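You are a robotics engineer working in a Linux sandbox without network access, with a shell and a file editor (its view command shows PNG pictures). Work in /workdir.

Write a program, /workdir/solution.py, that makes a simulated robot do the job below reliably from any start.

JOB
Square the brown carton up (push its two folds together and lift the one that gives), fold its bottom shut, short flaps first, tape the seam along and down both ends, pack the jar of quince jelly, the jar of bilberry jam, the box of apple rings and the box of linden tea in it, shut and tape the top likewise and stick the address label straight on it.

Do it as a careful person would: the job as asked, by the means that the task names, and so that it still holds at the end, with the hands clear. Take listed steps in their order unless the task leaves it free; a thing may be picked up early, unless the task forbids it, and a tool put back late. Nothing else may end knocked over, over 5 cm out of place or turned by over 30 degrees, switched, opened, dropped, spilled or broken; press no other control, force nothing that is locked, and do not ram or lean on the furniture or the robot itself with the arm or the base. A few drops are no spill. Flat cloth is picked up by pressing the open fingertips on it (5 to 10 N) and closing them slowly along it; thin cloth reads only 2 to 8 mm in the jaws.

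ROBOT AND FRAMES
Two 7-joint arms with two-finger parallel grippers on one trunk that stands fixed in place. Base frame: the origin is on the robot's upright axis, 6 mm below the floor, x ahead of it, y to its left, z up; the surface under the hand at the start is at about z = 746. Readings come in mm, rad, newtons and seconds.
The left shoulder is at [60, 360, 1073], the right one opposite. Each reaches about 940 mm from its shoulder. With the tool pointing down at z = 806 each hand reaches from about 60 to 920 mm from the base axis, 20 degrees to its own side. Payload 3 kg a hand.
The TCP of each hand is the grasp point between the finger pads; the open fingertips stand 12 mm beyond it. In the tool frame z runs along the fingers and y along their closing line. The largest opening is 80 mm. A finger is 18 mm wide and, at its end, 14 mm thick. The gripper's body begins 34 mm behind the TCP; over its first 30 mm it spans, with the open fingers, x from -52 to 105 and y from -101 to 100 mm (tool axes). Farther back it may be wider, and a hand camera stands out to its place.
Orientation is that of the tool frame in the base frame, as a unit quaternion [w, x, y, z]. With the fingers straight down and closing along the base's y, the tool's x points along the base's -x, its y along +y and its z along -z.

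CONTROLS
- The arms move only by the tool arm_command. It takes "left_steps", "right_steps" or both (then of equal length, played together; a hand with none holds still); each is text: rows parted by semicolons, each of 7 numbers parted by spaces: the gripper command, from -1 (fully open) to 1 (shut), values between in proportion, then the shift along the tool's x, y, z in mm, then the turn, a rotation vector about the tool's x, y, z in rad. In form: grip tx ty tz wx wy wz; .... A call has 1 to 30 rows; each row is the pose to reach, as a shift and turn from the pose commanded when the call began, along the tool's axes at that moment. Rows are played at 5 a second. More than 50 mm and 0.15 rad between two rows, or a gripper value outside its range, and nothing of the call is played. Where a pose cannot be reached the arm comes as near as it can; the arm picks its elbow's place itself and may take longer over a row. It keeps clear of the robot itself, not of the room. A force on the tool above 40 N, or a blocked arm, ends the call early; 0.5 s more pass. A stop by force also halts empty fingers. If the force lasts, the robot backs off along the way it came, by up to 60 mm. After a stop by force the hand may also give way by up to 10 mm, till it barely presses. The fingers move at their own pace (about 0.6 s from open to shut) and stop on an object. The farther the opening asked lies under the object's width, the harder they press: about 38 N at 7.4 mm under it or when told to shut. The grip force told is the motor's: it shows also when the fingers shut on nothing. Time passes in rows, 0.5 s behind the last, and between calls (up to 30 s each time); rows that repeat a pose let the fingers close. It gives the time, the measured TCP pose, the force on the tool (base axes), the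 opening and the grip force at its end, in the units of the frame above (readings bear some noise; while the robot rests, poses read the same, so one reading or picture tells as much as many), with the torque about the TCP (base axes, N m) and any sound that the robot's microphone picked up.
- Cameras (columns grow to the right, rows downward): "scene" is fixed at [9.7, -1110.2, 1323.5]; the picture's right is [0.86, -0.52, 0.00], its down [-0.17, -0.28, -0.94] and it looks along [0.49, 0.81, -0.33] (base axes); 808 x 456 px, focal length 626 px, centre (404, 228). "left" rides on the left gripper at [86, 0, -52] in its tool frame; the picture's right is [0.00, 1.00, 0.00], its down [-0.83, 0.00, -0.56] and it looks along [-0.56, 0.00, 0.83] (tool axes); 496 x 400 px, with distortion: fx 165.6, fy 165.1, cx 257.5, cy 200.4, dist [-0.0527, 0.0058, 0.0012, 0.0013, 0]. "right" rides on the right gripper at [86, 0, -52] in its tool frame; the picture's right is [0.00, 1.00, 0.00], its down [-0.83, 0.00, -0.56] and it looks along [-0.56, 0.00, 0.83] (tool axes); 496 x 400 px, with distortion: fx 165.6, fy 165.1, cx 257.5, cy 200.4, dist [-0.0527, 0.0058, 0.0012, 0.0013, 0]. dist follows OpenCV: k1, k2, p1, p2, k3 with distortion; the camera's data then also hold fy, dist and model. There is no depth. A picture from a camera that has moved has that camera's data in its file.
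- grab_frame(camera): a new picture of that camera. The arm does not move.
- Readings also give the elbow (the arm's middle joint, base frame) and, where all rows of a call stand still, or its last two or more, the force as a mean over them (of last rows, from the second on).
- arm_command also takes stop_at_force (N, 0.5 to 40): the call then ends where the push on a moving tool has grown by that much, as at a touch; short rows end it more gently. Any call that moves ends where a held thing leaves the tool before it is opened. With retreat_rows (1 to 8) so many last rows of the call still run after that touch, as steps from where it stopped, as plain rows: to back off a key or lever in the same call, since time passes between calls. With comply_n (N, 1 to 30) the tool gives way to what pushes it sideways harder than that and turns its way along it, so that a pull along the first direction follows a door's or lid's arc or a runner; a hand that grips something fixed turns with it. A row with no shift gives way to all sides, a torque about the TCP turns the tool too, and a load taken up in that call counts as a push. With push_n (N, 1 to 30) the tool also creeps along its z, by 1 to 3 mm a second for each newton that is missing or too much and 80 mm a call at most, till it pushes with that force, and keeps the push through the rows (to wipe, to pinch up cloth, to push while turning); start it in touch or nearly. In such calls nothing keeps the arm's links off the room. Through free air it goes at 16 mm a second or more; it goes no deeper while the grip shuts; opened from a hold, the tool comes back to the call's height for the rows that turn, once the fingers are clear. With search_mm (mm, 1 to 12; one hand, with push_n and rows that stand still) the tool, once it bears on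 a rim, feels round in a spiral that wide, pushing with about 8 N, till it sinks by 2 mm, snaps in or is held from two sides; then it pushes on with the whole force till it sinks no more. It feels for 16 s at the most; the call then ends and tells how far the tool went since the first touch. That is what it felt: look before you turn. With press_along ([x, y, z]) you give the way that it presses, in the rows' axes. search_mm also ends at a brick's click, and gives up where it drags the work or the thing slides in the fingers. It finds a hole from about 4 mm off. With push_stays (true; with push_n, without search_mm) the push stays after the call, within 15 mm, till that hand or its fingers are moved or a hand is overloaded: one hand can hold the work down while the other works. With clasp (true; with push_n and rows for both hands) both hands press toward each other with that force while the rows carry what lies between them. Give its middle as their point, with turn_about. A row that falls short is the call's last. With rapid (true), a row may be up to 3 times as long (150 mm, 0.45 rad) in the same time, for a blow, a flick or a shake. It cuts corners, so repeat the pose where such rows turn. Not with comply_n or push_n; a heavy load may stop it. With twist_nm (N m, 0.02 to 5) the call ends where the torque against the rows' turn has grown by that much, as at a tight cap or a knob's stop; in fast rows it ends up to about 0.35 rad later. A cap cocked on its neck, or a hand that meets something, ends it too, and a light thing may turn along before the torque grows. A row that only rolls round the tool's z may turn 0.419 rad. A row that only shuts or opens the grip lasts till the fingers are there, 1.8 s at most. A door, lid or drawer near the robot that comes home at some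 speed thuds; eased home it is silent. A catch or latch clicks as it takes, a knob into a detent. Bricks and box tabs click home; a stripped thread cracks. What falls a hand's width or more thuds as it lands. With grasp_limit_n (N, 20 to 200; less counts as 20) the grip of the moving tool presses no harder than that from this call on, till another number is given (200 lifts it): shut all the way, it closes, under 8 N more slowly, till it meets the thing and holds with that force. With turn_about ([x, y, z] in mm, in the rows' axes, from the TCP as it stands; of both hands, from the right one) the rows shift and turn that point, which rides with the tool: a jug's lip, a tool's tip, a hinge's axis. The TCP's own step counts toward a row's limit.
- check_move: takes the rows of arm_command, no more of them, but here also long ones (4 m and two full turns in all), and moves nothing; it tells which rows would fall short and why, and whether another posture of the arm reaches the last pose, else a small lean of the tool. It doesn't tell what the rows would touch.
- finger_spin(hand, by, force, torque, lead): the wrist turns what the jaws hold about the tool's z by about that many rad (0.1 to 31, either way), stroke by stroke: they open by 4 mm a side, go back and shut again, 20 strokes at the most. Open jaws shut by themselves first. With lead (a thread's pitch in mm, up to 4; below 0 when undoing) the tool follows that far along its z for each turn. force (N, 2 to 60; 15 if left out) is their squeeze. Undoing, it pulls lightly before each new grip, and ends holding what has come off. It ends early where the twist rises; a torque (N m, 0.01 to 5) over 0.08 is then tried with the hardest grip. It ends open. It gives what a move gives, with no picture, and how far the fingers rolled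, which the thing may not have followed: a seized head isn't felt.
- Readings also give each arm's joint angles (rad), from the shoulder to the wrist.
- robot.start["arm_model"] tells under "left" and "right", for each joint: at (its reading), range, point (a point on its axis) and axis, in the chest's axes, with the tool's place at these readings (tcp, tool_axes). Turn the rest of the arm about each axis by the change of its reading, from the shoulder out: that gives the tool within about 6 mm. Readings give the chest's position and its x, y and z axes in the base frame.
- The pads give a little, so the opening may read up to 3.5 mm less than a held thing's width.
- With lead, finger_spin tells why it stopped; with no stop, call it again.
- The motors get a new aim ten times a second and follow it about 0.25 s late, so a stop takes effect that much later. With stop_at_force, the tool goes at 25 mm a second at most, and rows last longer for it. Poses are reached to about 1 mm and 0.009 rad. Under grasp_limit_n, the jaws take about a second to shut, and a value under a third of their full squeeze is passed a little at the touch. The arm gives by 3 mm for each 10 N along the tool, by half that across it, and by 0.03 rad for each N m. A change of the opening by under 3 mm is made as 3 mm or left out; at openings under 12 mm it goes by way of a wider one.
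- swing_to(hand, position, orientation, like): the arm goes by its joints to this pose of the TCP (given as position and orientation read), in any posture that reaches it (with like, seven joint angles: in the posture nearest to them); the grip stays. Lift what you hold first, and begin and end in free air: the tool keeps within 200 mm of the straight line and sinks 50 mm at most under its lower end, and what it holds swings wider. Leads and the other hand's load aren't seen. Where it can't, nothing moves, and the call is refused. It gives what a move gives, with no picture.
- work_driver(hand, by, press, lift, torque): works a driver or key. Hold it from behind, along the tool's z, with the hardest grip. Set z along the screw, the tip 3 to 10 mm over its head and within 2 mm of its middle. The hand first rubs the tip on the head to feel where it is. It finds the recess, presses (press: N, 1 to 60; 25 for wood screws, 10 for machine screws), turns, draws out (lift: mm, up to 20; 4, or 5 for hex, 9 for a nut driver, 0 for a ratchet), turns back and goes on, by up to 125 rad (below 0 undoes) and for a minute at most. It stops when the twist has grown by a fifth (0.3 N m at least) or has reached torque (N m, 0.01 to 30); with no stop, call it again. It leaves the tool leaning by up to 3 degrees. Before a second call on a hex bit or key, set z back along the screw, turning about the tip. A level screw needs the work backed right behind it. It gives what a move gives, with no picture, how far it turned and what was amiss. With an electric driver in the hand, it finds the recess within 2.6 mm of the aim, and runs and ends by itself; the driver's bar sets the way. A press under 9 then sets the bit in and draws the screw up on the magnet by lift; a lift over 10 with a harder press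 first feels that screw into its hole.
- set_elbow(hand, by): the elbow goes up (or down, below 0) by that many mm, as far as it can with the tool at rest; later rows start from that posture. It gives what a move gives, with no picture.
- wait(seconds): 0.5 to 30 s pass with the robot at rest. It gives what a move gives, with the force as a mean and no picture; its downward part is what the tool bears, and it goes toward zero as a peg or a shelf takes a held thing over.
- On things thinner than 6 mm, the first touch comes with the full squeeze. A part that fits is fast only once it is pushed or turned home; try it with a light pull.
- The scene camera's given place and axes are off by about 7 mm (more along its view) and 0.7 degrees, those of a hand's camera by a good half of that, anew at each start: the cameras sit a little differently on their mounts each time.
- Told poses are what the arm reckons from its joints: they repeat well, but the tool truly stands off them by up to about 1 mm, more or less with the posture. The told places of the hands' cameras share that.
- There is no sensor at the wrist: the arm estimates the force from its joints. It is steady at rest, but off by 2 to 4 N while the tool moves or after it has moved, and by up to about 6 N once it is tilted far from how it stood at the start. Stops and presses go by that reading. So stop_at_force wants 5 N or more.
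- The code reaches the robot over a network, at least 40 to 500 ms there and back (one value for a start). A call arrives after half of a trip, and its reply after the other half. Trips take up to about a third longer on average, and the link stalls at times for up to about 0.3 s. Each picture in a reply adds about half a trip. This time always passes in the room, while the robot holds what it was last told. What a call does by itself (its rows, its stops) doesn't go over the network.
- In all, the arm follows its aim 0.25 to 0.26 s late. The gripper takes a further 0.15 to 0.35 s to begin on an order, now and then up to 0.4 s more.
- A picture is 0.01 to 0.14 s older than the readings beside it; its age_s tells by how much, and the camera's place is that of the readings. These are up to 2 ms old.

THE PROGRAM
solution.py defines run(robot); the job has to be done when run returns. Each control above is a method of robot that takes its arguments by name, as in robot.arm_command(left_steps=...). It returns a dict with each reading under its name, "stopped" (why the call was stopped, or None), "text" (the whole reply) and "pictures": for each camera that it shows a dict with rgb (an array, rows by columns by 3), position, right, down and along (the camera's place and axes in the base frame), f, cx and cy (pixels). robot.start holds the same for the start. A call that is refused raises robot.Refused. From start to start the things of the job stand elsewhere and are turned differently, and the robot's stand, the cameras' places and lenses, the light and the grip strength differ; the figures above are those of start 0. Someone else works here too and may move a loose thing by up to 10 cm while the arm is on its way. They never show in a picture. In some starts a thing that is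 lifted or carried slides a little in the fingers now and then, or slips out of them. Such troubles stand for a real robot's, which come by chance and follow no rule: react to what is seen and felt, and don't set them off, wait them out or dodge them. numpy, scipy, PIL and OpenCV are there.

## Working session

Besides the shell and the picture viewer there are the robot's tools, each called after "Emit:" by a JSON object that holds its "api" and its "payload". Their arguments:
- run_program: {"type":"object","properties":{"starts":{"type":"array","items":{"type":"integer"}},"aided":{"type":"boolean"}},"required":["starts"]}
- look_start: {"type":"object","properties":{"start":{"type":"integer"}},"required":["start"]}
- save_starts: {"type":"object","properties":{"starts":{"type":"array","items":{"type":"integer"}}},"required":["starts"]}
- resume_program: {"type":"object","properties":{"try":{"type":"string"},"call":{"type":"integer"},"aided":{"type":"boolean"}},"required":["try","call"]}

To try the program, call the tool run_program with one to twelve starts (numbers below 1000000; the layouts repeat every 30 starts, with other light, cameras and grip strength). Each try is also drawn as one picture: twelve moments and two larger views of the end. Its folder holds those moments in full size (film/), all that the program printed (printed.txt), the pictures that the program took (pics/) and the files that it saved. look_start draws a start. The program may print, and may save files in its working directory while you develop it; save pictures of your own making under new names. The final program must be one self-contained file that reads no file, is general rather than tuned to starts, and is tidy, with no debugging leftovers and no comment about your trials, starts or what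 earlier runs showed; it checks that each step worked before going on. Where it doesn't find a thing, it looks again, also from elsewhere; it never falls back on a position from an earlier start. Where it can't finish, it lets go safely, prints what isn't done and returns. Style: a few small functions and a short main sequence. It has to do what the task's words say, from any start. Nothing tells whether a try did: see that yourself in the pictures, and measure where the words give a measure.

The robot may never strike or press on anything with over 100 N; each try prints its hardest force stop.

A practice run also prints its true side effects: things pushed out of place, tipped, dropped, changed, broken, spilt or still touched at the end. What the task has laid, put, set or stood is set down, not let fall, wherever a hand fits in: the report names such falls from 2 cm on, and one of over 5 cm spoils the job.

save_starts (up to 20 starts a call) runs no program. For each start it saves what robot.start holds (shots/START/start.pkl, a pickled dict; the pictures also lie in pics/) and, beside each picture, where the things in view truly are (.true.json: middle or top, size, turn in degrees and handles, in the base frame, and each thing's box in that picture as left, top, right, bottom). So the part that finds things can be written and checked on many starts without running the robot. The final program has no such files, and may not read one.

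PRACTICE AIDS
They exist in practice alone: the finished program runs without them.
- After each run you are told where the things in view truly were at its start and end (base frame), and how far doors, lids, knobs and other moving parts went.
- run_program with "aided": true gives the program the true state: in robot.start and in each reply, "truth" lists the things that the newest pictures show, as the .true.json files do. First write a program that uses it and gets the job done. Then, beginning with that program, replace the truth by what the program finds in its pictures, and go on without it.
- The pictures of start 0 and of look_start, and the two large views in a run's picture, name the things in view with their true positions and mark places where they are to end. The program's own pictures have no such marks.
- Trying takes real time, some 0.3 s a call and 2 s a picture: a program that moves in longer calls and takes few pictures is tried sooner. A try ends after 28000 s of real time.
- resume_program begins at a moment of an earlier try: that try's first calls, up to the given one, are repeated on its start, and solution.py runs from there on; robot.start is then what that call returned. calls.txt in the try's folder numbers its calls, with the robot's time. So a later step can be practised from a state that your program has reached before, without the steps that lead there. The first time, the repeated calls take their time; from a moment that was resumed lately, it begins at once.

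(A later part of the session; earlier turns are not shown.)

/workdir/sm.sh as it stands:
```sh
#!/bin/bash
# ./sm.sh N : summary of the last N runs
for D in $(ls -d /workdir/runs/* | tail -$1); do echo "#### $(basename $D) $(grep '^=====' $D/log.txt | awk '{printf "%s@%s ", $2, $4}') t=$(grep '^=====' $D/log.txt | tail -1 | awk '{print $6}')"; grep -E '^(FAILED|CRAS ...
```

Emit:
{"api": "run_program", "payload": {"starts": [0,2,3,4,6,9,10,13], "aided": true}}

```text
start 0: the program ran to its end; ended at 264 s after 128 calls; force stops 0; side effects: none; picture: runs/061_start0/film.png
truly, at the start (base frame, mm): jar of quince jelly middle [469.0, 329.0, 777.0], turned -66.0 degrees; brown carton inside top [677.0, 18.0, 834.0], turned -94.0 degrees; jar of bilberry jam middle [697.0, -301.0, 777.0], turned 77.0 degrees; box of apple rings middle [486.0, -173.0, 766.0], turned 155.0 degrees; box of linden tea middle [460.0, -49.0, 764.0], turned 3.0 degrees; address label middle [699.0, 223.0, 821.0], turned -88.0 degrees; label feeder middle [725.0, 223.0, 783.0], turned -88.0 degrees; brown carton back bottom flap middle [617.0, -149.0, 757.0], turned to 0.0 degrees (shut 90.0, open 0.0); brown carton right bottom flap middle [619.0, -184.0, 751.0], turned to -0.0 degrees (shut 90.0, open 0.0); brown carton back wall middle [711.0, -155.0, 757.0], turned to 178.0 degrees (shut 90.0, open 0.0); brown carton left bottom flap middle [634.0, 56.0, 755.0], turned to 0.0 degrees (shut 90.0, open 0.0); brown carton back top flap middle [804.0, -161.0, 757.0], turned to 0.0 degrees (shut 90.0, open 0.0); brown carton right top flap middle [798.0, -196.0, 751.0], turned to -0.0 degrees (shut 90.0, open 0.0); brown carton front bottom flap middle [628.0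, 21.0, 748.0], turned to 0.0 degrees (shut 90.0, open 0.0); brown carton left wall middle [724.0, 50.0, 755.0], turned to 2.0 degrees (shut 90.0, open 0.0); leaflet middle [953.0, -236.0, 879.0], turned -93.0 degrees
truly, at the end (base frame, mm): brown carton middle [456.0, -68.0, 882.0], turned -90.0 degrees; jar of quince jelly middle [519.0, 401.0, 777.0], turned -66.0 degrees; brown carton inside top [543.0, -68.0, 927.0], turned -90.0 degrees; jar of bilberry jam middle [741.0, -620.0, 777.0], turned 77.0 degrees; box of apple rings middle [460.0, -621.0, 766.0], turned 154.0 degrees; box of linden tea middle [660.0, 381.0, 764.0], turned 3.0 degrees; address label middle [699.0, 223.0, 821.0], turned -88.0 degrees; brown carton right bottom flap middle [542.0, -199.0, 972.0], turned to -0.0 degrees (shut 90.0, open 0.0); brown carton back bottom flap middle [628.0, -87.0, 976.0], turned to 0.3 degrees (shut 90.0, open 0.0); brown carton front bottom flap middle [454.0, -68.0, 976.0], turned to -2.1 degrees (shut 90.0, open 0.0); brown carton right wall middle [543.0, -199.0, 882.0], turned to 83.6 degrees (shut 90.0, open 0.0); brown carton left bottom flap middle [539.0, 18.0, 964.0], turned to 37.1 degrees (shut 90.0, open 0.0); brown carton back wall middle [629.0, -87.0, 882.0], turned to 96.4 degrees (shut 90.0, open 0.0); brown carton right top flap middle [542.0, -199.0, 792.0], turned to -0.0 degrees (shut 90.0, open 0.0); brown carton left wall middle [542.0, 44.0, 882.0], turned to 83.6 degrees (shut 90.0, open 0.0); brown carton back top flap middle [628.0, -87.0, 789.0], turned to 0.4 degrees (shut 90.0, open 0.0)
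truly, parts that move: brown carton back bottom flap turns from 90 (shut) to 0 (open) degrees: 0 at the start, 0 to 0.3 on the way, 0.3 at the end; brown carton right bottom flap turns from 90 (shut) to 0 (open) degrees: -0 at the start, -0 to -0 on the way, -0 at the end; brown carton back wall turns from 90 (shut) to 0 (open) degrees: 178 at the start, 85.3 to 178 on the way, 96.4 at the end; brown carton left bottom flap turns from 90 (shut) to 0 (open) degrees: 0 at the start, 0 to 75.4 on the way, 37.1 at the end; brown carton back top flap turns from 90 (shut) to 0 (open) degrees: 0 at the start, 0 to 0.4 on the way, 0.4 at the end; brown carton right top flap turns from 90 (shut) to 0 (open) degrees: -0 at the start, -0 to -0 on the way, -0 at the end; brown carton front bottom flap turns from 90 (shut) to 0 (open) degrees: 0 at the start, -2.3 to 0.2 on the way, -2.1 at the end; brown carton left wall turns from 90 (shut) to 0 (open) degrees: 2 at the start, 2 to 94.7 on the way, 83.6 at the end
FAILED fold_bottom

start 2: the program ran to its end; ended at 432 s after 190 calls; force stops 0; side effects: parcel back bottom is still touched; parcel gun is still touched; picture: runs/061_start2/film.png
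truly, at the start (base frame, mm): brown carton middle [469.0, -71.0, 752.0], turned 2.0 degrees; jar of quince jelly middle [386.0, 203.0, 781.0], turned -160.0 degrees; brown carton inside top [470.0, -115.0, 838.0], turned 2.0 degrees; jar of bilberry jam middle [660.0, -278.0, 781.0], turned -91.0 degrees; box of apple rings middle [373.0, -291.0, 770.0], turned -16.0 degrees; box of linden tea middle [572.0, 311.0, 768.0], turned -48.0 degrees; address label middle [675.0, 151.0, 825.0], turned -67.0 degrees; label feeder middle [698.0, 161.0, 787.0], turned -67.0 degrees; brown carton front bottom flap middle [472.0, -165.0, 752.0], turned to 0.0 degrees (shut 90.0, open 0.0); brown carton left bottom flap middle [437.0, -162.0, 758.0], turned to 0.0 degrees (shut 90.0, open 0.0); brown carton back bottom flap middle [642.0, -159.0, 761.0], turned to 0.0 degrees (shut 90.0, open 0.0); brown carton back top flap middle [636.0, 28.0, 761.0], turned to 0.0 degrees (shut 90.0, open 0.0); brown carton left wall middle [434.0, -72.0, 758.0], turned to 2.0 degrees (shut 90.0, open 0.0); brown carton right bottom flap middle [677.0, -154.0, 755.0], turned to -0.0 degrees (shut 90.0, open 0.0); brown carton back wall middle [639.0, -65.0, 761.0], turned to 178.0 degrees (shut 90.0, open 0.0); brown carton front top flap middle [466.0, 23.0, 752.0], turned to 0.0 degrees (shut 90.0, open 0.0)
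truly, at the end (base frame, mm): brown carton middle [491.0, -38.0, 886.0], turned 2.0 degrees; brown carton inside top [488.0, 49.0, 931.0], turned 2.0 degrees; jar of bilberry jam middle [701.0, -340.0, 781.0], turned -91.0 degrees; box of apple rings middle [380.0, -441.0, 770.0], turned -17.0 degrees; box of linden tea middle [572.0, 311.0, 768.0], turned -48.0 degrees; address label middle [675.0, 151.0, 825.0], turned -67.0 degrees; brown carton back bottom flap middle [492.0, 93.0, 937.0], turned to 90.0 degrees (shut 90.0, open 0.0); blue tape gun middle [242.0, 40.0, 1037.0], turned 2.0 degrees; brown carton back wall middle [491.0, 136.0, 886.0], turned to 92.3 degrees (shut 90.0, open 0.0); brown carton left bottom flap middle [412.0, 45.0, 933.0], turned to 89.8 degrees (shut 90.0, open 0.0); brown carton front bottom flap middle [489.0, 5.0, 937.0], turned to 90.0 degrees (shut 90.0, open 0.0); brown carton right wall middle [613.0, 53.0, 886.0], turned to 87.7 degrees (shut 90.0, open 0.0); brown carton left wall middle [369.0, 45.0, 886.0], turned to 87.7 degrees (shut 90.0, open 0.0); brown carton back top flap middle [491.0, 135.0, 792.0], turned to 0.6 degrees (shut 90.0, open 0.0); brown carton right top flap middle [613.0, 53.0, 796.0], turned to 0.0 degrees (shut 90.0, open 0.0); brown carton left top flap middle [369.0, 45.0, 796.0], turned to 0.3 degrees (shut 90.0, open 0.0)
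truly, parts that move: brown carton front bottom flap turns from 90 (shut) to 0 (open) degrees: 0 at the start, -2.7 to 90.3 on the way, 90 at the end; brown carton left bottom flap turns from 90 (shut) to 0 (open) degrees: 0 at the start, 0 to 90 on the way, 89.8 at the end; brown carton back bottom flap turns from 90 (shut) to 0 (open) degrees: 0 at the start, -1.5 to 90.3 on the way, 90 at the end; brown carton back top flap turns from 90 (shut) to 0 (open) degrees: 0 at the start, 0 to 1.1 on the way, 0.6 at the end; brown carton left wall turns from 90 (shut) to 0 (open) degrees: 2 at the start, 2 to 94.3 on the way, 87.7 at the end; brown carton right bottom flap turns from 90 (shut) to 0 (open) degrees: -0 at the start, -0.3 to 92.9 on the way, 89.8 at the end; brown carton back wall turns from 90 (shut) to 0 (open) degrees: 178 at the start, 85.7 to 178 on the way, 92.3 at the end; brown carton front top flap turns from 90 (shut) to 0 (open) degrees: 0 at the start, 0 to 0.7 on the way, 0.7 at the end
FAILED tape_bottom

start 3: the program ran to its end; ended at 423 s after 208 calls; force stops 0; side effects: parcel gun is still touched; picture: runs/061_start3/film.png
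truly, at the start (base frame, mm): brown carton middle [459.0, 113.0, 750.0], turned -50.0 degrees; jar of quince jelly middle [467.0, 343.0, 779.0], turned -24.0 degrees; brown carton inside top [424.0, 85.0, 836.0], turned -50.0 degrees; jar of bilberry jam middle [405.0, -140.0, 779.0], turned 23.0 degrees; box of apple rings middle [357.0, -263.0, 768.0], turned -89.0 degrees; box of linden tea middle [497.0, 453.0, 766.0], turned 68.0 degrees; address label middle [650.0, 348.0, 823.0], turned -81.0 degrees; brown carton back wall middle [568.0, -17.0, 759.0], turned to 178.0 degrees (shut 90.0, open 0.0); brown carton right bottom flap middle [521.0, -102.0, 753.0], turned to -0.0 degrees (shut 90.0, open 0.0); leaflet middle [838.0, -143.0, 880.0], turned -97.0 degrees; brown carton back bottom flap middle [496.0, -77.0, 759.0], turned to 0.0 degrees (shut 90.0, open 0.0); brown carton back top flap middle [640.0, 43.0, 759.0], turned to 0.0 degrees (shut 90.0, open 0.0); brown carton left top flap middle [505.0, 198.0, 756.0], turned to 0.0 degrees (shut 90.0, open 0.0); brown carton left wall middle [436.0, 140.0, 756.0], turned to 2.0 degrees (shut 90.0, open 0.0); brown carton front top flap middle [531.0, 174.0, 750.0], turned to 0.0 degrees (shut 90.0, open 0.0); label feeder middle [675.0, 352.0, 785.0], turned -81.0 degrees
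truly, at the end (base frame, mm): brown carton middle [512.0, -12.0, 884.0], turned 3.0 degrees; brown carton inside top [508.0, 74.0, 929.0], turned 3.0 degrees; jar of bilberry jam middle [640.0, -440.0, 779.0], turned 23.0 degrees; address label middle [650.0, 348.0, 823.0], turned -81.0 degrees; blue tape gun middle [540.0, 36.0, 1166.0], turned -11.0 degrees; brown carton front bottom flap middle [510.0, 31.0, 935.0], turned to 89.6 degrees (shut 90.0, open 0.0); brown carton back wall middle [511.0, 161.0, 884.0], turned to 92.3 degrees (shut 90.0, open 0.0); brown carton back bottom flap middle [513.0, 118.0, 935.0], turned to 90.0 degrees (shut 90.0, open 0.0); brown carton left bottom flap middle [433.0, 69.0, 931.0], turned to 89.8 degrees (shut 90.0, open 0.0); brown carton left wall middle [390.0, 69.0, 884.0], turned to 87.7 degrees (shut 90.0, open 0.0); brown carton back top flap middle [511.0, 160.0, 790.0], turned to 2.2 degrees (shut 90.0, open 0.0); brown carton right wall middle [633.0, 80.0, 884.0], turned to 87.7 degrees (shut 90.0, open 0.0); label feeder middle [675.0, 352.0, 785.0], turned -81.0 degrees; brown carton right top flap middle [633.0, 80.0, 794.0], turned to 0.0 degrees (shut 90.0, open 0.0); brown carton left top flap middle [390.0, 69.0, 794.0], turned to 0.2 degrees (shut 90.0, open 0.0); brown carton front top flap middle [512.0, -12.0, 790.0], turned to 0.1 degrees (shut 90.0, open 0.0)
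truly, parts that move: brown carton back wall turns from 90 (shut) to 0 (open) degrees: 178 at the start, 85.2 to 178 on the way, 92.3 at the end; brown carton right bottom flap turns from 90 (shut) to 0 (open) degrees: -0 at the start, -0.2 to 91.3 on the way, 89.8 at the end; brown carton back bottom flap turns from 90 (shut) to 0 (open) degrees: 0 at the start, -1.5 to 90.3 on the way, 90 at the end; brown carton back top flap turns from 90 (shut) to 0 (open) degrees: 0 at the start, -0.1 to 2.2 on the way, 2.2 at the end; brown carton left top flap turns from 90 (shut) to 0 (open) degrees: 0 at the start, 0 to 0.2 on the way, 0.2 at the end; brown carton left wall turns from 90 (shut) to 0 (open) degrees: 2 at the start, 2 to 94.8 on the way, 87.7 at the end; brown carton front top flap turns from 90 (shut) to 0 (open) degrees: 0 at the start, 0 to 1.5 on the way, 0.1 at the end; brown carton right wall turns from 90 (shut) to 0 (open) degrees: 2 at the start, 2 to 94.8 on the way, 87.7 at the end
FAILED tape_bottom

start 4: the program ran to its end; ended at 393 s after 190 calls; force stops 0; side effects: parcel back bottom is still touched; parcel gun is still touched; picture: runs/061_start4/film.png
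truly, at the start (base frame, mm): brown carton middle [398.0, 49.0, 734.0], turned -78.0 degrees; jar of quince jelly middle [387.0, 241.0, 764.0], turned 167.0 degrees; brown carton inside top [355.0, 40.0, 821.0], turned -78.0 degrees; jar of bilberry jam middle [532.0, -302.0, 764.0], turned -124.0 degrees; box of apple rings middle [408.0, -340.0, 753.0], turned -149.0 degrees; box of linden tea middle [516.0, 335.0, 751.0], turned 95.0 degrees; address label middle [673.0, 248.0, 808.0], turned -59.0 degrees; leaflet middle [762.0, -103.0, 865.0], turned -73.0 degrees; brown carton left top flap middle [479.0, 103.0, 741.0], turned to 0.0 degrees (shut 90.0, open 0.0); brown carton left wall middle [391.0, 84.0, 741.0], turned to 2.0 degrees (shut 90.0, open 0.0); brown carton right top flap middle [529.0, -132.0, 737.0], turned to -0.0 degrees (shut 90.0, open 0.0); brown carton back top flap middle [526.0, -97.0, 744.0], turned to 0.0 degrees (shut 90.0, open 0.0); brown carton front top flap middle [490.0, 69.0, 734.0], turned to 0.0 degrees (shut 90.0, open 0.0); label feeder middle [695.0, 261.0, 770.0], turned -59.0 degrees; brown carton right wall middle [442.0, -151.0, 737.0], turned to 2.0 degrees (shut 90.0, open 0.0); brown carton back wall middle [434.0, -117.0, 744.0], turned to 178.0 degrees (shut 90.0, open 0.0)
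truly, at the end (base frame, mm): brown carton middle [493.0, 11.0, 869.0], turned 2.0 degrees; brown carton inside top [490.0, 98.0, 914.0], turned 2.0 degrees; jar of bilberry jam middle [600.0, -360.0, 764.0], turned -124.0 degrees; box of apple rings middle [719.0, -439.0, 753.0], turned -149.0 degrees; address label middle [673.0, 248.0, 808.0], turned -59.0 degrees; brown carton back bottom flap middle [495.0, 142.0, 920.0], turned to 90.0 degrees (shut 90.0, open 0.0); blue tape gun middle [256.0, 89.0, 1032.0], turned 2.0 degrees; brown carton back wall middle [494.0, 185.0, 869.0], turned to 92.3 degrees (shut 90.0, open 0.0); brown carton left bottom flap middle [415.0, 94.0, 916.0], turned to 89.8 degrees (shut 90.0, open 0.0); brown carton front bottom flap middle [491.0, 54.0, 920.0], turned to 90.0 degrees (shut 90.0, open 0.0); brown carton left wall middle [372.0, 94.0, 869.0], turned to 87.7 degrees (shut 90.0, open 0.0); brown carton back top flap middle [494.0, 184.0, 775.0], turned to 1.2 degrees (shut 90.0, open 0.0); brown carton right top flap middle [614.0, 102.0, 779.0], turned to 1.3 degrees (shut 90.0, open 0.0); brown carton left top flap middle [372.0, 94.0, 779.0], turned to -0.0 degrees (shut 90.0, open 0.0); brown carton front top flap middle [493.0, 11.0, 775.0], turned to 0.5 degrees (shut 90.0, open 0.0); label feeder middle [695.0, 261.0, 770.0], turned -59.0 degrees
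truly, parts that move: brown carton left top flap turns from 90 (shut) to 0 (open) degrees: 0 at the start, 0 to 0 on the way, -0 at the end; brown carton left wall turns from 90 (shut) to 0 (open) degrees: 2 at the start, 2 to 94.6 on the way, 87.7 at the end; brown carton right top flap turns from 90 (shut) to 0 (open) degrees: -0 at the start, -0 to 1.4 on the way, 1.3 at the end; brown carton back top flap turns from 90 (shut) to 0 (open) degrees: 0 at the start, -0.9 to 2.1 on the way, 1.2 at the end; brown carton front top flap turns from 90 (shut) to 0 (open) degrees: 0 at the start, -0.3 to 1.8 on the way, 0.5 at the end; brown carton right wall turns from 90 (shut) to 0 (open) degrees: 2 at the start, 2 to 94.6 on the way, 87.7 at the end; brown carton back wall turns from 90 (shut) to 0 (open) degrees: 178 at the start, 85.4 to 178 on the way, 92.3 at the end; brown carton right bottom flap turns from 90 (shut) to 0 (open) degrees: -0 at the start, -0.3 to 90 on the way, 89.8 at the end
FAILED tape_bottom

start 6: the program ran to its end; ended at 114 s after 65 calls; force stops 1, the hardest at 54 N; side effects: parcel label is still touched; picture: runs/061_start6/film.png
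truly, at the start (base frame, mm): brown carton middle [584.0, 77.0, 741.0], turned -120.0 degrees; jar of quince jelly middle [439.0, 267.0, 770.0], turned 25.0 degrees; brown carton inside top [545.0, 99.0, 828.0], turned -120.0 degrees; jar of bilberry jam middle [546.0, -266.0, 770.0], turned -114.0 degrees; box of apple rings middle [431.0, -262.0, 759.0], turned 78.0 degrees; box of linden tea middle [645.0, 291.0, 757.0], turned 177.0 degrees; address label middle [730.0, 309.0, 814.0], turned -85.0 degrees; label feeder middle [756.0, 311.0, 777.0], turned -85.0 degrees; brown carton back top flap middle [580.0, -117.0, 751.0], turned to 0.0 degrees (shut 90.0, open 0.0); brown carton left bottom flap middle [523.0, 152.0, 748.0], turned to 0.0 degrees (shut 90.0, open 0.0); brown carton back wall middle [499.0, -70.0, 751.0], turned to 178.0 degrees (shut 90.0, open 0.0); brown carton front bottom flap middle [502.0, 124.0, 741.0], turned to 0.0 degrees (shut 90.0, open 0.0); brown carton left wall middle [601.0, 107.0, 748.0], turned to 2.0 degrees (shut 90.0, open 0.0); blue tape gun middle [613.0, -446.0, 768.0], turned 16.0 degrees; leaflet middle [887.0, -16.0, 872.0], turned -95.0 degrees; brown carton front top flap middle [665.0, 30.0, 741.0], turned to 0.0 degrees (shut 90.0, open 0.0)
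truly, at the end (base frame, mm): brown carton middle [584.0, 77.0, 741.0], turned -120.0 degrees; jar of quince jelly middle [600.0, 461.0, 770.0], turned 25.0 degrees; brown carton inside top [545.0, 99.0, 828.0], turned -120.0 degrees; jar of bilberry jam middle [721.0, -299.0, 770.0], turned -114.0 degrees; box of apple rings middle [400.0, -420.0, 759.0], turned 78.0 degrees; box of linden tea middle [645.0, 291.0, 757.0], turned 177.0 degrees; address label middle [730.0, 309.0, 814.0], turned -85.0 degrees; label feeder middle [756.0, 311.0, 777.0], turned -85.0 degrees; brown carton left bottom flap middle [523.0, 152.0, 748.0], turned to 0.0 degrees (shut 90.0, open 0.0); brown carton left wall middle [601.0, 107.0, 748.0], turned to 2.0 degrees (shut 90.0, open 0.0); brown carton front bottom flap middle [502.0, 124.0, 741.0], turned to 0.0 degrees (shut 90.0, open 0.0); brown carton left top flap middle [679.0, 62.0, 748.0], turned to 0.0 degrees (shut 90.0, open 0.0); brown carton front top flap middle [665.0, 30.0, 741.0], turned to 0.0 degrees (shut 90.0, open 0.0); blue tape gun middle [613.0, -446.0, 768.0], turned 16.0 degrees; brown carton right wall middle [481.0, -101.0, 744.0], turned to 2.0 degrees (shut 90.0, open 0.0); brown carton back top flap middle [580.0, -117.0, 751.0], turned to 0.0 degrees (shut 90.0, open 0.0)
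truly, parts that move: brown carton back top flap turns from 90 (shut) to 0 (open) degrees: 0 at the start, 0 to 0 on the way, 0 at the end; brown carton left bottom flap turns from 90 (shut) to 0 (open) degrees: 0 at the start, 0 to 0 on the way, 0 at the end; brown carton back wall turns from 90 (shut) to 0 (open) degrees: 178 at the start, 178 to 178 on the way, 178 at the end; brown carton front bottom flap turns from 90 (shut) to 0 (open) degrees: 0 at the start, 0 to 0 on the way, 0 at the end; brown carton left wall turns from 90 (shut) to 0 (open) degrees: 2 at the start, 2 to 2 on the way, 2 at the end; brown carton front top flap turns from 90 (shut) to 0 (open) degrees: 0 at the start, 0 to 0 on the way, 0 at the end; brown carton left top flap turns from 90 (shut) to 0 (open) degrees: 0 at the start, 0 to 0 on the way, 0 at the end; brown carton right top flap turns from 90 (shut) to 0 (open) degrees: -0 at the start, -0 to -0 on the way, -0 at the end
FAILED make_room

start 9: the program ran to its end; ended at 364 s after 183 calls; force stops 0; side effects: none; picture: runs/061_start9/film.png
truly, at the start (base frame, mm): brown carton middle [529.0, 36.0, 751.0], turned -102.0 degrees; jar of quince jelly middle [477.0, 304.0, 780.0], turned -99.0 degrees; brown carton inside top [485.0, 45.0, 838.0], turned -102.0 degrees; jar of bilberry jam middle [577.0, -345.0, 780.0], turned 135.0 degrees; box of apple rings middle [382.0, -324.0, 769.0], turned -116.0 degrees; box of linden tea middle [406.0, 286.0, 767.0], turned 172.0 degrees; address label middle [713.0, 178.0, 825.0], turned -92.0 degrees; brown carton back wall middle [494.0, -131.0, 761.0], turned to 178.0 degrees (shut 90.0, open 0.0); brown carton back top flap middle [586.0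, -150.0, 761.0], turned to 0.0 degrees (shut 90.0, open 0.0); brown carton back bottom flap middle [402.0, -112.0, 761.0], turned to 0.0 degrees (shut 90.0, open 0.0); label feeder middle [739.0, 177.0, 787.0], turned -92.0 degrees; blue tape gun middle [496.0, -491.0, 778.0], turned 1.0 degrees; brown carton front top flap middle [621.0, 17.0, 751.0], turned to 0.0 degrees (shut 90.0, open 0.0); brown carton front bottom flap middle [437.0, 55.0, 751.0], turned to 0.0 degrees (shut 90.0, open 0.0); leaflet middle [834.0, -161.0, 882.0], turned -110.0 degrees; brown carton left wall middle [536.0, 70.0, 758.0], turned to 2.0 degrees (shut 90.0, open 0.0)
truly, at the end (base frame, mm): brown carton middle [500.0, -17.0, 886.0], turned 2.0 degrees; jar of quince jelly middle [640.0, 360.0, 781.0], turned -99.0 degrees; brown carton inside top [497.0, 70.0, 931.0], turned 2.0 degrees; jar of bilberry jam middle [661.0, -419.0, 781.0], turned 135.0 degrees; box of apple rings middle [740.0, -540.0, 769.0], turned -116.0 degrees; box of linden tea middle [580.0, 481.0, 767.0], turned 172.0 degrees; address label middle [713.0, 178.0, 825.0], turned -92.0 degrees; blue tape gun middle [474.0, -521.0, 778.0], turned 14.0 degrees; brown carton back bottom flap middle [501.0, 123.0, 963.0], turned to 52.0 degrees (shut 90.0, open 0.0); brown carton back wall middle [500.0, 157.0, 886.0], turned to 92.2 degrees (shut 90.0, open 0.0); brown carton left bottom flap middle [421.0, 66.0, 934.0], turned to 88.9 degrees (shut 90.0, open 0.0); brown carton right bottom flap middle [579.0, 74.0, 934.0], turned to 88.9 degrees (shut 90.0, open 0.0); brown carton front bottom flap middle [498.0, 17.0, 963.0], turned to 52.1 degrees (shut 90.0, open 0.0); brown carton left wall middle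 [378.0, 66.0, 886.0], turned to 87.8 degrees (shut 90.0, open 0.0); brown carton back top flap middle [500.0, 156.0, 792.0], turned to 0.8 degrees (shut 90.0, open 0.0); brown carton left top flap middle [378.0, 66.0, 796.0], turned to 0.4 degrees (shut 90.0, open 0.0)
truly, parts that move: brown carton back wall turns from 90 (shut) to 0 (open) degrees: 178 at the start, 85.2 to 178 on the way, 92.2 at the end; brown carton back top flap turns from 90 (shut) to 0 (open) degrees: 0 at the start, -0.4 to 0.8 on the way, 0.8 at the end; brown carton back bottom flap turns from 90 (shut) to 0 (open) degrees: 0 at the start, -1.5 to 90.3 on the way, 52 at the end; brown carton front top flap turns from 90 (shut) to 0 (open) degrees: 0 at the start, 0 to 2 on the way, 0.7 at the end; brown carton front bottom flap turns from 90 (shut) to 0 (open) degrees: 0 at the start, -2.2 to 90.3 on the way, 52.1 at the end; brown carton left wall turns from 90 (shut) to 0 (open) degrees: 2 at the start, 2 to 94.8 on the way, 87.8 at the end; brown carton left top flap turns from 90 (shut) to 0 (open) degrees: 0 at the start, 0 to 0.4 on the way, 0.4 at the end; brown carton left bottom flap turns from 90 (shut) to 0 (open) degrees: 0 at the start, 0 to 90 on the way, 88.9 at the end
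FAILED tape_bottom

start 10: the program ran to its end; ended at 234 s after 137 calls; force stops 0; side effects: none; picture: runs/061_start10/film.png
truly, at the start (base frame, mm): brown carton middle [577.0, -30.0, 743.0], turned -107.0 degrees; jar of quince jelly middle [412.0, 57.0, 772.0], turned -3.0 degrees; brown carton inside top [534.0, -18.0, 829.0], turned -107.0 degrees; jar of bilberry jam middle [666.0, -414.0, 772.0], turned -117.0 degrees; box of apple rings middle [519.0, -350.0, 761.0], turned 74.0 degrees; box of linden tea middle [611.0, 250.0, 759.0], turned 147.0 degrees; address label middle [738.0, 176.0, 816.0], turned -117.0 degrees; brown carton right wall middle [518.0, -227.0, 746.0], turned to 2.0 degrees (shut 90.0, open 0.0); brown carton back wall middle [528.0, -193.0, 752.0], turned to 178.0 degrees (shut 90.0, open 0.0); brown carton right top flap middle [604.0, -253.0, 746.0], turned to -0.0 degrees (shut 90.0, open 0.0); brown carton back top flap middle [618.0, -220.0, 752.0], turned to 0.0 degrees (shut 90.0, open 0.0); label feeder middle [761.0, 165.0, 778.0], turned -117.0 degrees; brown carton right bottom flap middle [432.0, -201.0, 746.0], turned to -0.0 degrees (shut 90.0, open 0.0); brown carton back bottom flap middle [438.0, -166.0, 752.0], turned to 0.0 degrees (shut 90.0, open 0.0); brown carton left wall middle [587.0, 3.0, 749.0], turned to 2.0 degrees (shut 90.0, open 0.0); brown carton left top flap middle [673.0, -23.0, 749.0], turned to 0.0 degrees (shut 90.0, open 0.0)
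truly, at the end (base frame, mm): brown carton middle [532.0, 38.0, 743.0], turned -85.0 degrees; brown carton inside top [488.0, 34.0, 829.0], turned -85.0 degrees; jar of bilberry jam middle [666.0, -414.0, 772.0], turned -117.0 degrees; box of apple rings middle [420.0, -420.0, 761.0], turned 79.0 degrees; box of linden tea middle [779.0, 421.0, 759.0], turned 87.0 degrees; brown carton left wall middle [529.0, 73.0, 749.0], turned to 2.0 degrees (shut 90.0, open 0.0); brown carton back wall middle [548.0, -131.0, 752.0], turned to 178.0 degrees (shut 90.0, open 0.0); brown carton right wall middle [551.0, -166.0, 746.0], turned to 2.0 degrees (shut 90.0, open 0.0); brown carton left top flap middle [618.0, 82.0, 749.0], turned to 0.0 degrees (shut 90.0, open 0.0); brown carton back bottom flap middle [455.0, -140.0, 752.0], turned to 0.0 degrees (shut 90.0, open 0.0); brown carton right bottom flap middle [462.0, -174.0, 746.0], turned to -0.0 degrees (shut 90.0, open 0.0); brown carton left bottom flap middle [439.0, 65.0, 749.0], turned to 0.0 degrees (shut 90.0, open 0.0); brown carton right top flap middle [641.0, -157.0, 746.0], turned to -0.0 degrees (shut 90.0, open 0.0); brown carton back top flap middle [641.0, -122.0, 752.0], turned to 0.0 degrees (shut 90.0, open 0.0); brown carton front bottom flap middle [439.0, 30.0, 743.0], turned to 0.0 degrees (shut 90.0, open 0.0); label feeder middle [761.0, 165.0, 778.0], turned -117.0 degrees
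truly, parts that move: brown carton right wall turns from 90 (shut) to 0 (open) degrees: 2 at the start, 2 to 2 on the way, 2 at the end; brown carton back wall turns from 90 (shut) to 0 (open) degrees: 178 at the start, 178 to 178 on the way, 178 at the end; brown carton right top flap turns from 90 (shut) to 0 (open) degrees: -0 at the start, -0 to -0 on the way, -0 at the end; brown carton back top flap turns from 90 (shut) to 0 (open) degrees: 0 at the start, 0 to 0 on the way, 0 at the end; brown carton right bottom flap turns from 90 (shut) to 0 (open) degrees: -0 at the start, -0 to -0 on the way, -0 at the end; brown carton back bottom flap turns from 90 (shut) to 0 (open) degrees: 0 at the start, 0 to 0 on the way, 0 at the end; brown carton left wall turns from 90 (shut) to 0 (open) degrees: 2 at the start, 2 to 2 on the way, 2 at the end; brown carton left top flap turns from 90 (shut) to 0 (open) degrees: 0 at the start, 0 to 0 on the way, 0 at the end
FAILED square_up

start 13: the program ran to its end; ended at 408 s after 191 calls; force stops 0; side effects: parcel gun is still touched; picture: runs/061_start13/film.png
truly, at the start (base frame, mm): jar of quince jelly middle [479.0, 197.0, 773.0], turned -160.0 degrees; brown carton inside top [564.0, -68.0, 831.0], turned -110.0 degrees; jar of bilberry jam middle [368.0, -206.0, 773.0], turned 82.0 degrees; box of apple rings middle [437.0, -399.0, 762.0], turned 92.0 degrees; box of linden tea middle [599.0, 168.0, 760.0], turned 153.0 degrees; address label middle [742.0, 166.0, 817.0], turned -72.0 degrees; brown carton left bottom flap middle [534.0, -19.0, 751.0], turned to 0.0 degrees (shut 90.0, open 0.0); brown carton back wall middle [547.0, -243.0, 754.0], turned to 178.0 degrees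 (shut 90.0, open 0.0); brown carton back top flap middle [635.0, -275.0, 754.0], turned to 0.0 degrees (shut 90.0, open 0.0); brown carton right wall middle [535.0, -276.0, 747.0], turned to 2.0 degrees (shut 90.0, open 0.0); brown carton front bottom flap middle [518.0, -51.0, 744.0], turned to 0.0 degrees (shut 90.0, open 0.0); brown carton right top flap middle [620.0, -307.0, 747.0], turned to -0.0 degrees (shut 90.0, open 0.0); brown carton left wall middle [618.0, -50.0, 751.0], turned to 2.0 degrees (shut 90.0, open 0.0); brown carton back bottom flap middle [459.0, -210.0, 754.0], turned to 0.0 degrees (shut 90.0, open 0.0); brown carton right bottom flap middle [451.0, -245.0, 747.0], turned to -0.0 degrees (shut 90.0, open 0.0); label feeder middle [767.0, 174.0, 780.0], turned -72.0 degrees
truly, at the end (base frame, mm): brown carton inside top [517.0, 62.0, 923.0], turned 2.0 degrees; jar of bilberry jam middle [353.0, -199.0, 773.0], turned 93.0 degrees; box of apple rings middle [437.0, -399.0, 762.0], turned 92.0 degrees; address label middle [742.0, 166.0, 817.0], turned -72.0 degrees; blue tape gun middle [553.0, 31.0, 1164.0], turned -4.0 degrees; brown carton back wall middle [521.0, 149.0, 879.0], turned to 92.3 degrees (shut 90.0, open 0.0); brown carton front bottom flap middle [518.0, 19.0, 930.0], turned to 89.3 degrees (shut 90.0, open 0.0); brown carton back bottom flap middle [522.0, 106.0, 930.0], turned to 89.2 degrees (shut 90.0, open 0.0); brown carton left bottom flap middle [441.0, 59.0, 926.0], turned to 89.7 degrees (shut 90.0, open 0.0); brown carton right wall middle [642.0, 66.0, 879.0], turned to 87.7 degrees (shut 90.0, open 0.0); brown carton back top flap middle [521.0, 148.0, 785.0], turned to 1.8 degrees (shut 90.0, open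 0.0); brown carton left wall middle [398.0, 59.0, 879.0], turned to 87.7 degrees (shut 90.0, open 0.0); brown carton right top flap middle [642.0, 66.0, 789.0], turned to -0.0 degrees (shut 90.0, open 0.0); brown carton left top flap middle [398.0, 59.0, 789.0], turned to 0.0 degrees (shut 90.0, open 0.0); label feeder middle [767.0, 174.0, 780.0], turned -72.0 degrees
truly, parts that move: brown carton left bottom flap turns from 90 (shut) to 0 (open) degrees: 0 at the start, 0 to 90 on the way, 89.7 at the end; brown carton back wall turns from 90 (shut) to 0 (open) degrees: 178 at the start, 85.4 to 178 on the way, 92.3 at the end; brown carton back top flap turns from 90 (shut) to 0 (open) degrees: 0 at the start, -0.7 to 1.8 on the way, 1.8 at the end; brown carton right wall turns from 90 (shut) to 0 (open) degrees: 2 at the start, 2 to 94.6 on the way, 87.7 at the end; brown carton front bottom flap turns from 90 (shut) to 0 (open) degrees: 0 at the start, -2.8 to 90.3 on the way, 89.3 at the end; brown carton right top flap turns from 90 (shut) to 0 (open) degrees: -0 at the start, -0 to -0 on the way, -0 at the end; brown carton left wall turns from 90 (shut) to 0 (open) degrees: 2 at the start, 2 to 94.6 on the way, 87.7 at the end; brown carton back bottom flap turns from 90 (shut) to 0 (open) degrees: 0 at the start, -1.7 to 90.3 on the way, 89.2 at the end
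FAILED tape_bottom
```

```bash
cd /workdir; sed -i "s/| sed -E 's\/^(/| grep -vE 'CHECK tape (0.9|1.0)|square_up:[0-9]+ +## left hand out|False.*flat' | sed -E 's\/^(/" sm.sh; ./sm.sh 8; grep -hE '^(gun|felt)' runs/061*/log.txt | tr -s ' ' | sed -E 's/([0-9]\.[0-9]{2})[0-9]+/\1/g' | paste - -
```

```text
#### 061_start0 survey@0 make_room@20 square_up@68 stand_up@101 fold_bottom@114  t=246.4
[125] crease:960 L(540,-170,1086) e(0,0,0) F(-1,-0,2) g0 ## left hand out of reach, approached as far as the arm can: row 8 (row 8: the arm is stretched; short by 31.0 mm and 0.07 rad)
FAILED fold_bottom a pose was out of reach
#### 061_start10 survey@0 make_room@20 square_up@66  t=122.5
[40] travel:851 R(519,-350,905) e(0,0,0) F(-1,1,0) g12 ## stopped in row 4 (right hand): the held thing left the tool; the commanded pose is now the measured one
FAILED square_up the flat carton does not slide to its place
#### 061_start13 survey@0 make_room@20 square_up@54 stand_up@87 fold_bottom@100 tape_bottom@133  t=277.3
 [45] in_place linden tea False (.11) (599.0,168.7,63.1) true (596,242,760,244,0)
[188] put_gun_back:1068 R(524,34,1181) e(0,0,0) F(1,0,-6) g22 ## right hand out of reach, approached as far as the arm can: row 1 (row 1: joint 5, 6 at its end (1 is at the shoulder); short by 12.0 mm and 0.035 rad)
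FAILED tape_bottom a pose was out of reach
#### 061_start2 survey@0 make_room@20 square_up@56 stand_up@89 fold_bottom@102 tape_bottom@135  t=307.3
[187] run_gun:1083 R(208,43,1030) e(0,0,0) F(7,1,1) g22 ## right hand out of reach, approached as far as the arm can: row 22 (row 22: joint 5 at its end (1 is at the shoulder); short by 5.0 mm and 0.017 rad)
FAILED tape_bottom a pose was out of reach
#### 061_start3 survey@0 make_room@20 square_up@56 stand_up@101 fold_bottom@114 tape_bottom@147  t=292.2
[205] put_gun_back:1068 R(511,42,1183) e(0,0,0) F(1,2,-8) g22 ## right hand out of reach, approached as far as the arm can: row 1 (row 1: joint 5, 6 at its end (1 is at the shoulder); short by 7.0 mm and 0.035 rad)
FAILED tape_bottom a pose was out of reach
#### 061_start4 survey@0 make_room@20 square_up@56 stand_up@89 fold_bottom@102 tape_bottom@135  t=278.9
[187] run_gun:1083 R(222,92,1029) e(0,0,0) F(-5,-2,-2) g22 ## right hand out of reach, approached as far as the arm can: row 18 (row 18: joint 5 at its end (1 is at the shoulder); short by 7.0 mm and 0.035 rad)
FAILED tape_bottom a pose was out of reach
#### 061_start6 survey@0 make_room@20  t=18.6
[62] take:808 L(648,290,825) e(0,0,0) F(1,-1,5) g68 ## stopped in row 5 (left hand): the force on the tool passed its limit at 54 N (the readings are from after the stop); the commanded pose is now the measured one
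FAILED make_room stopped in row 5 (left hand): the force on the tool passed its limit at 54 N (the readings are from after the stop); the commanded pose is now the measured one
#### 061_start9 survey@0 make_room@20 square_up@68 stand_up@100 fold_bottom@113 tape_bottom@146  t=304.3
[180] take_gun:1052 R(466,-509,938) e(0,0,0) F(-1,0,-0) g0 ## stopped in row 6 (right hand): the held thing left the tool; the commanded pose is now the measured one
FAILED tape_bottom stopped in row 6 (right hand): the held thing left the tool; the commanded pose is now the measured one
gun 0.50 [ -1.1 -0. 29.6 141.4 -51.5 32. ] [-0.4 0.4 29.6] 35.2	felt 0.14
gun 0.48 [ -1. -0. 28.3 141.5 -51.5 27.6] [-0.4 0.6 29.4] 42.1	felt 0.02
gun 0.52 [ -1.6 -0. 31. 140.7 -51.5 38.5] [-1.5 0. 31. ] 33.8	felt 0.14
gun 0.52 [ -1. -0. 29.1 141.5 -51.5 29.5] [-0.3 0.2 30.2] 37.2	felt 0.00
```

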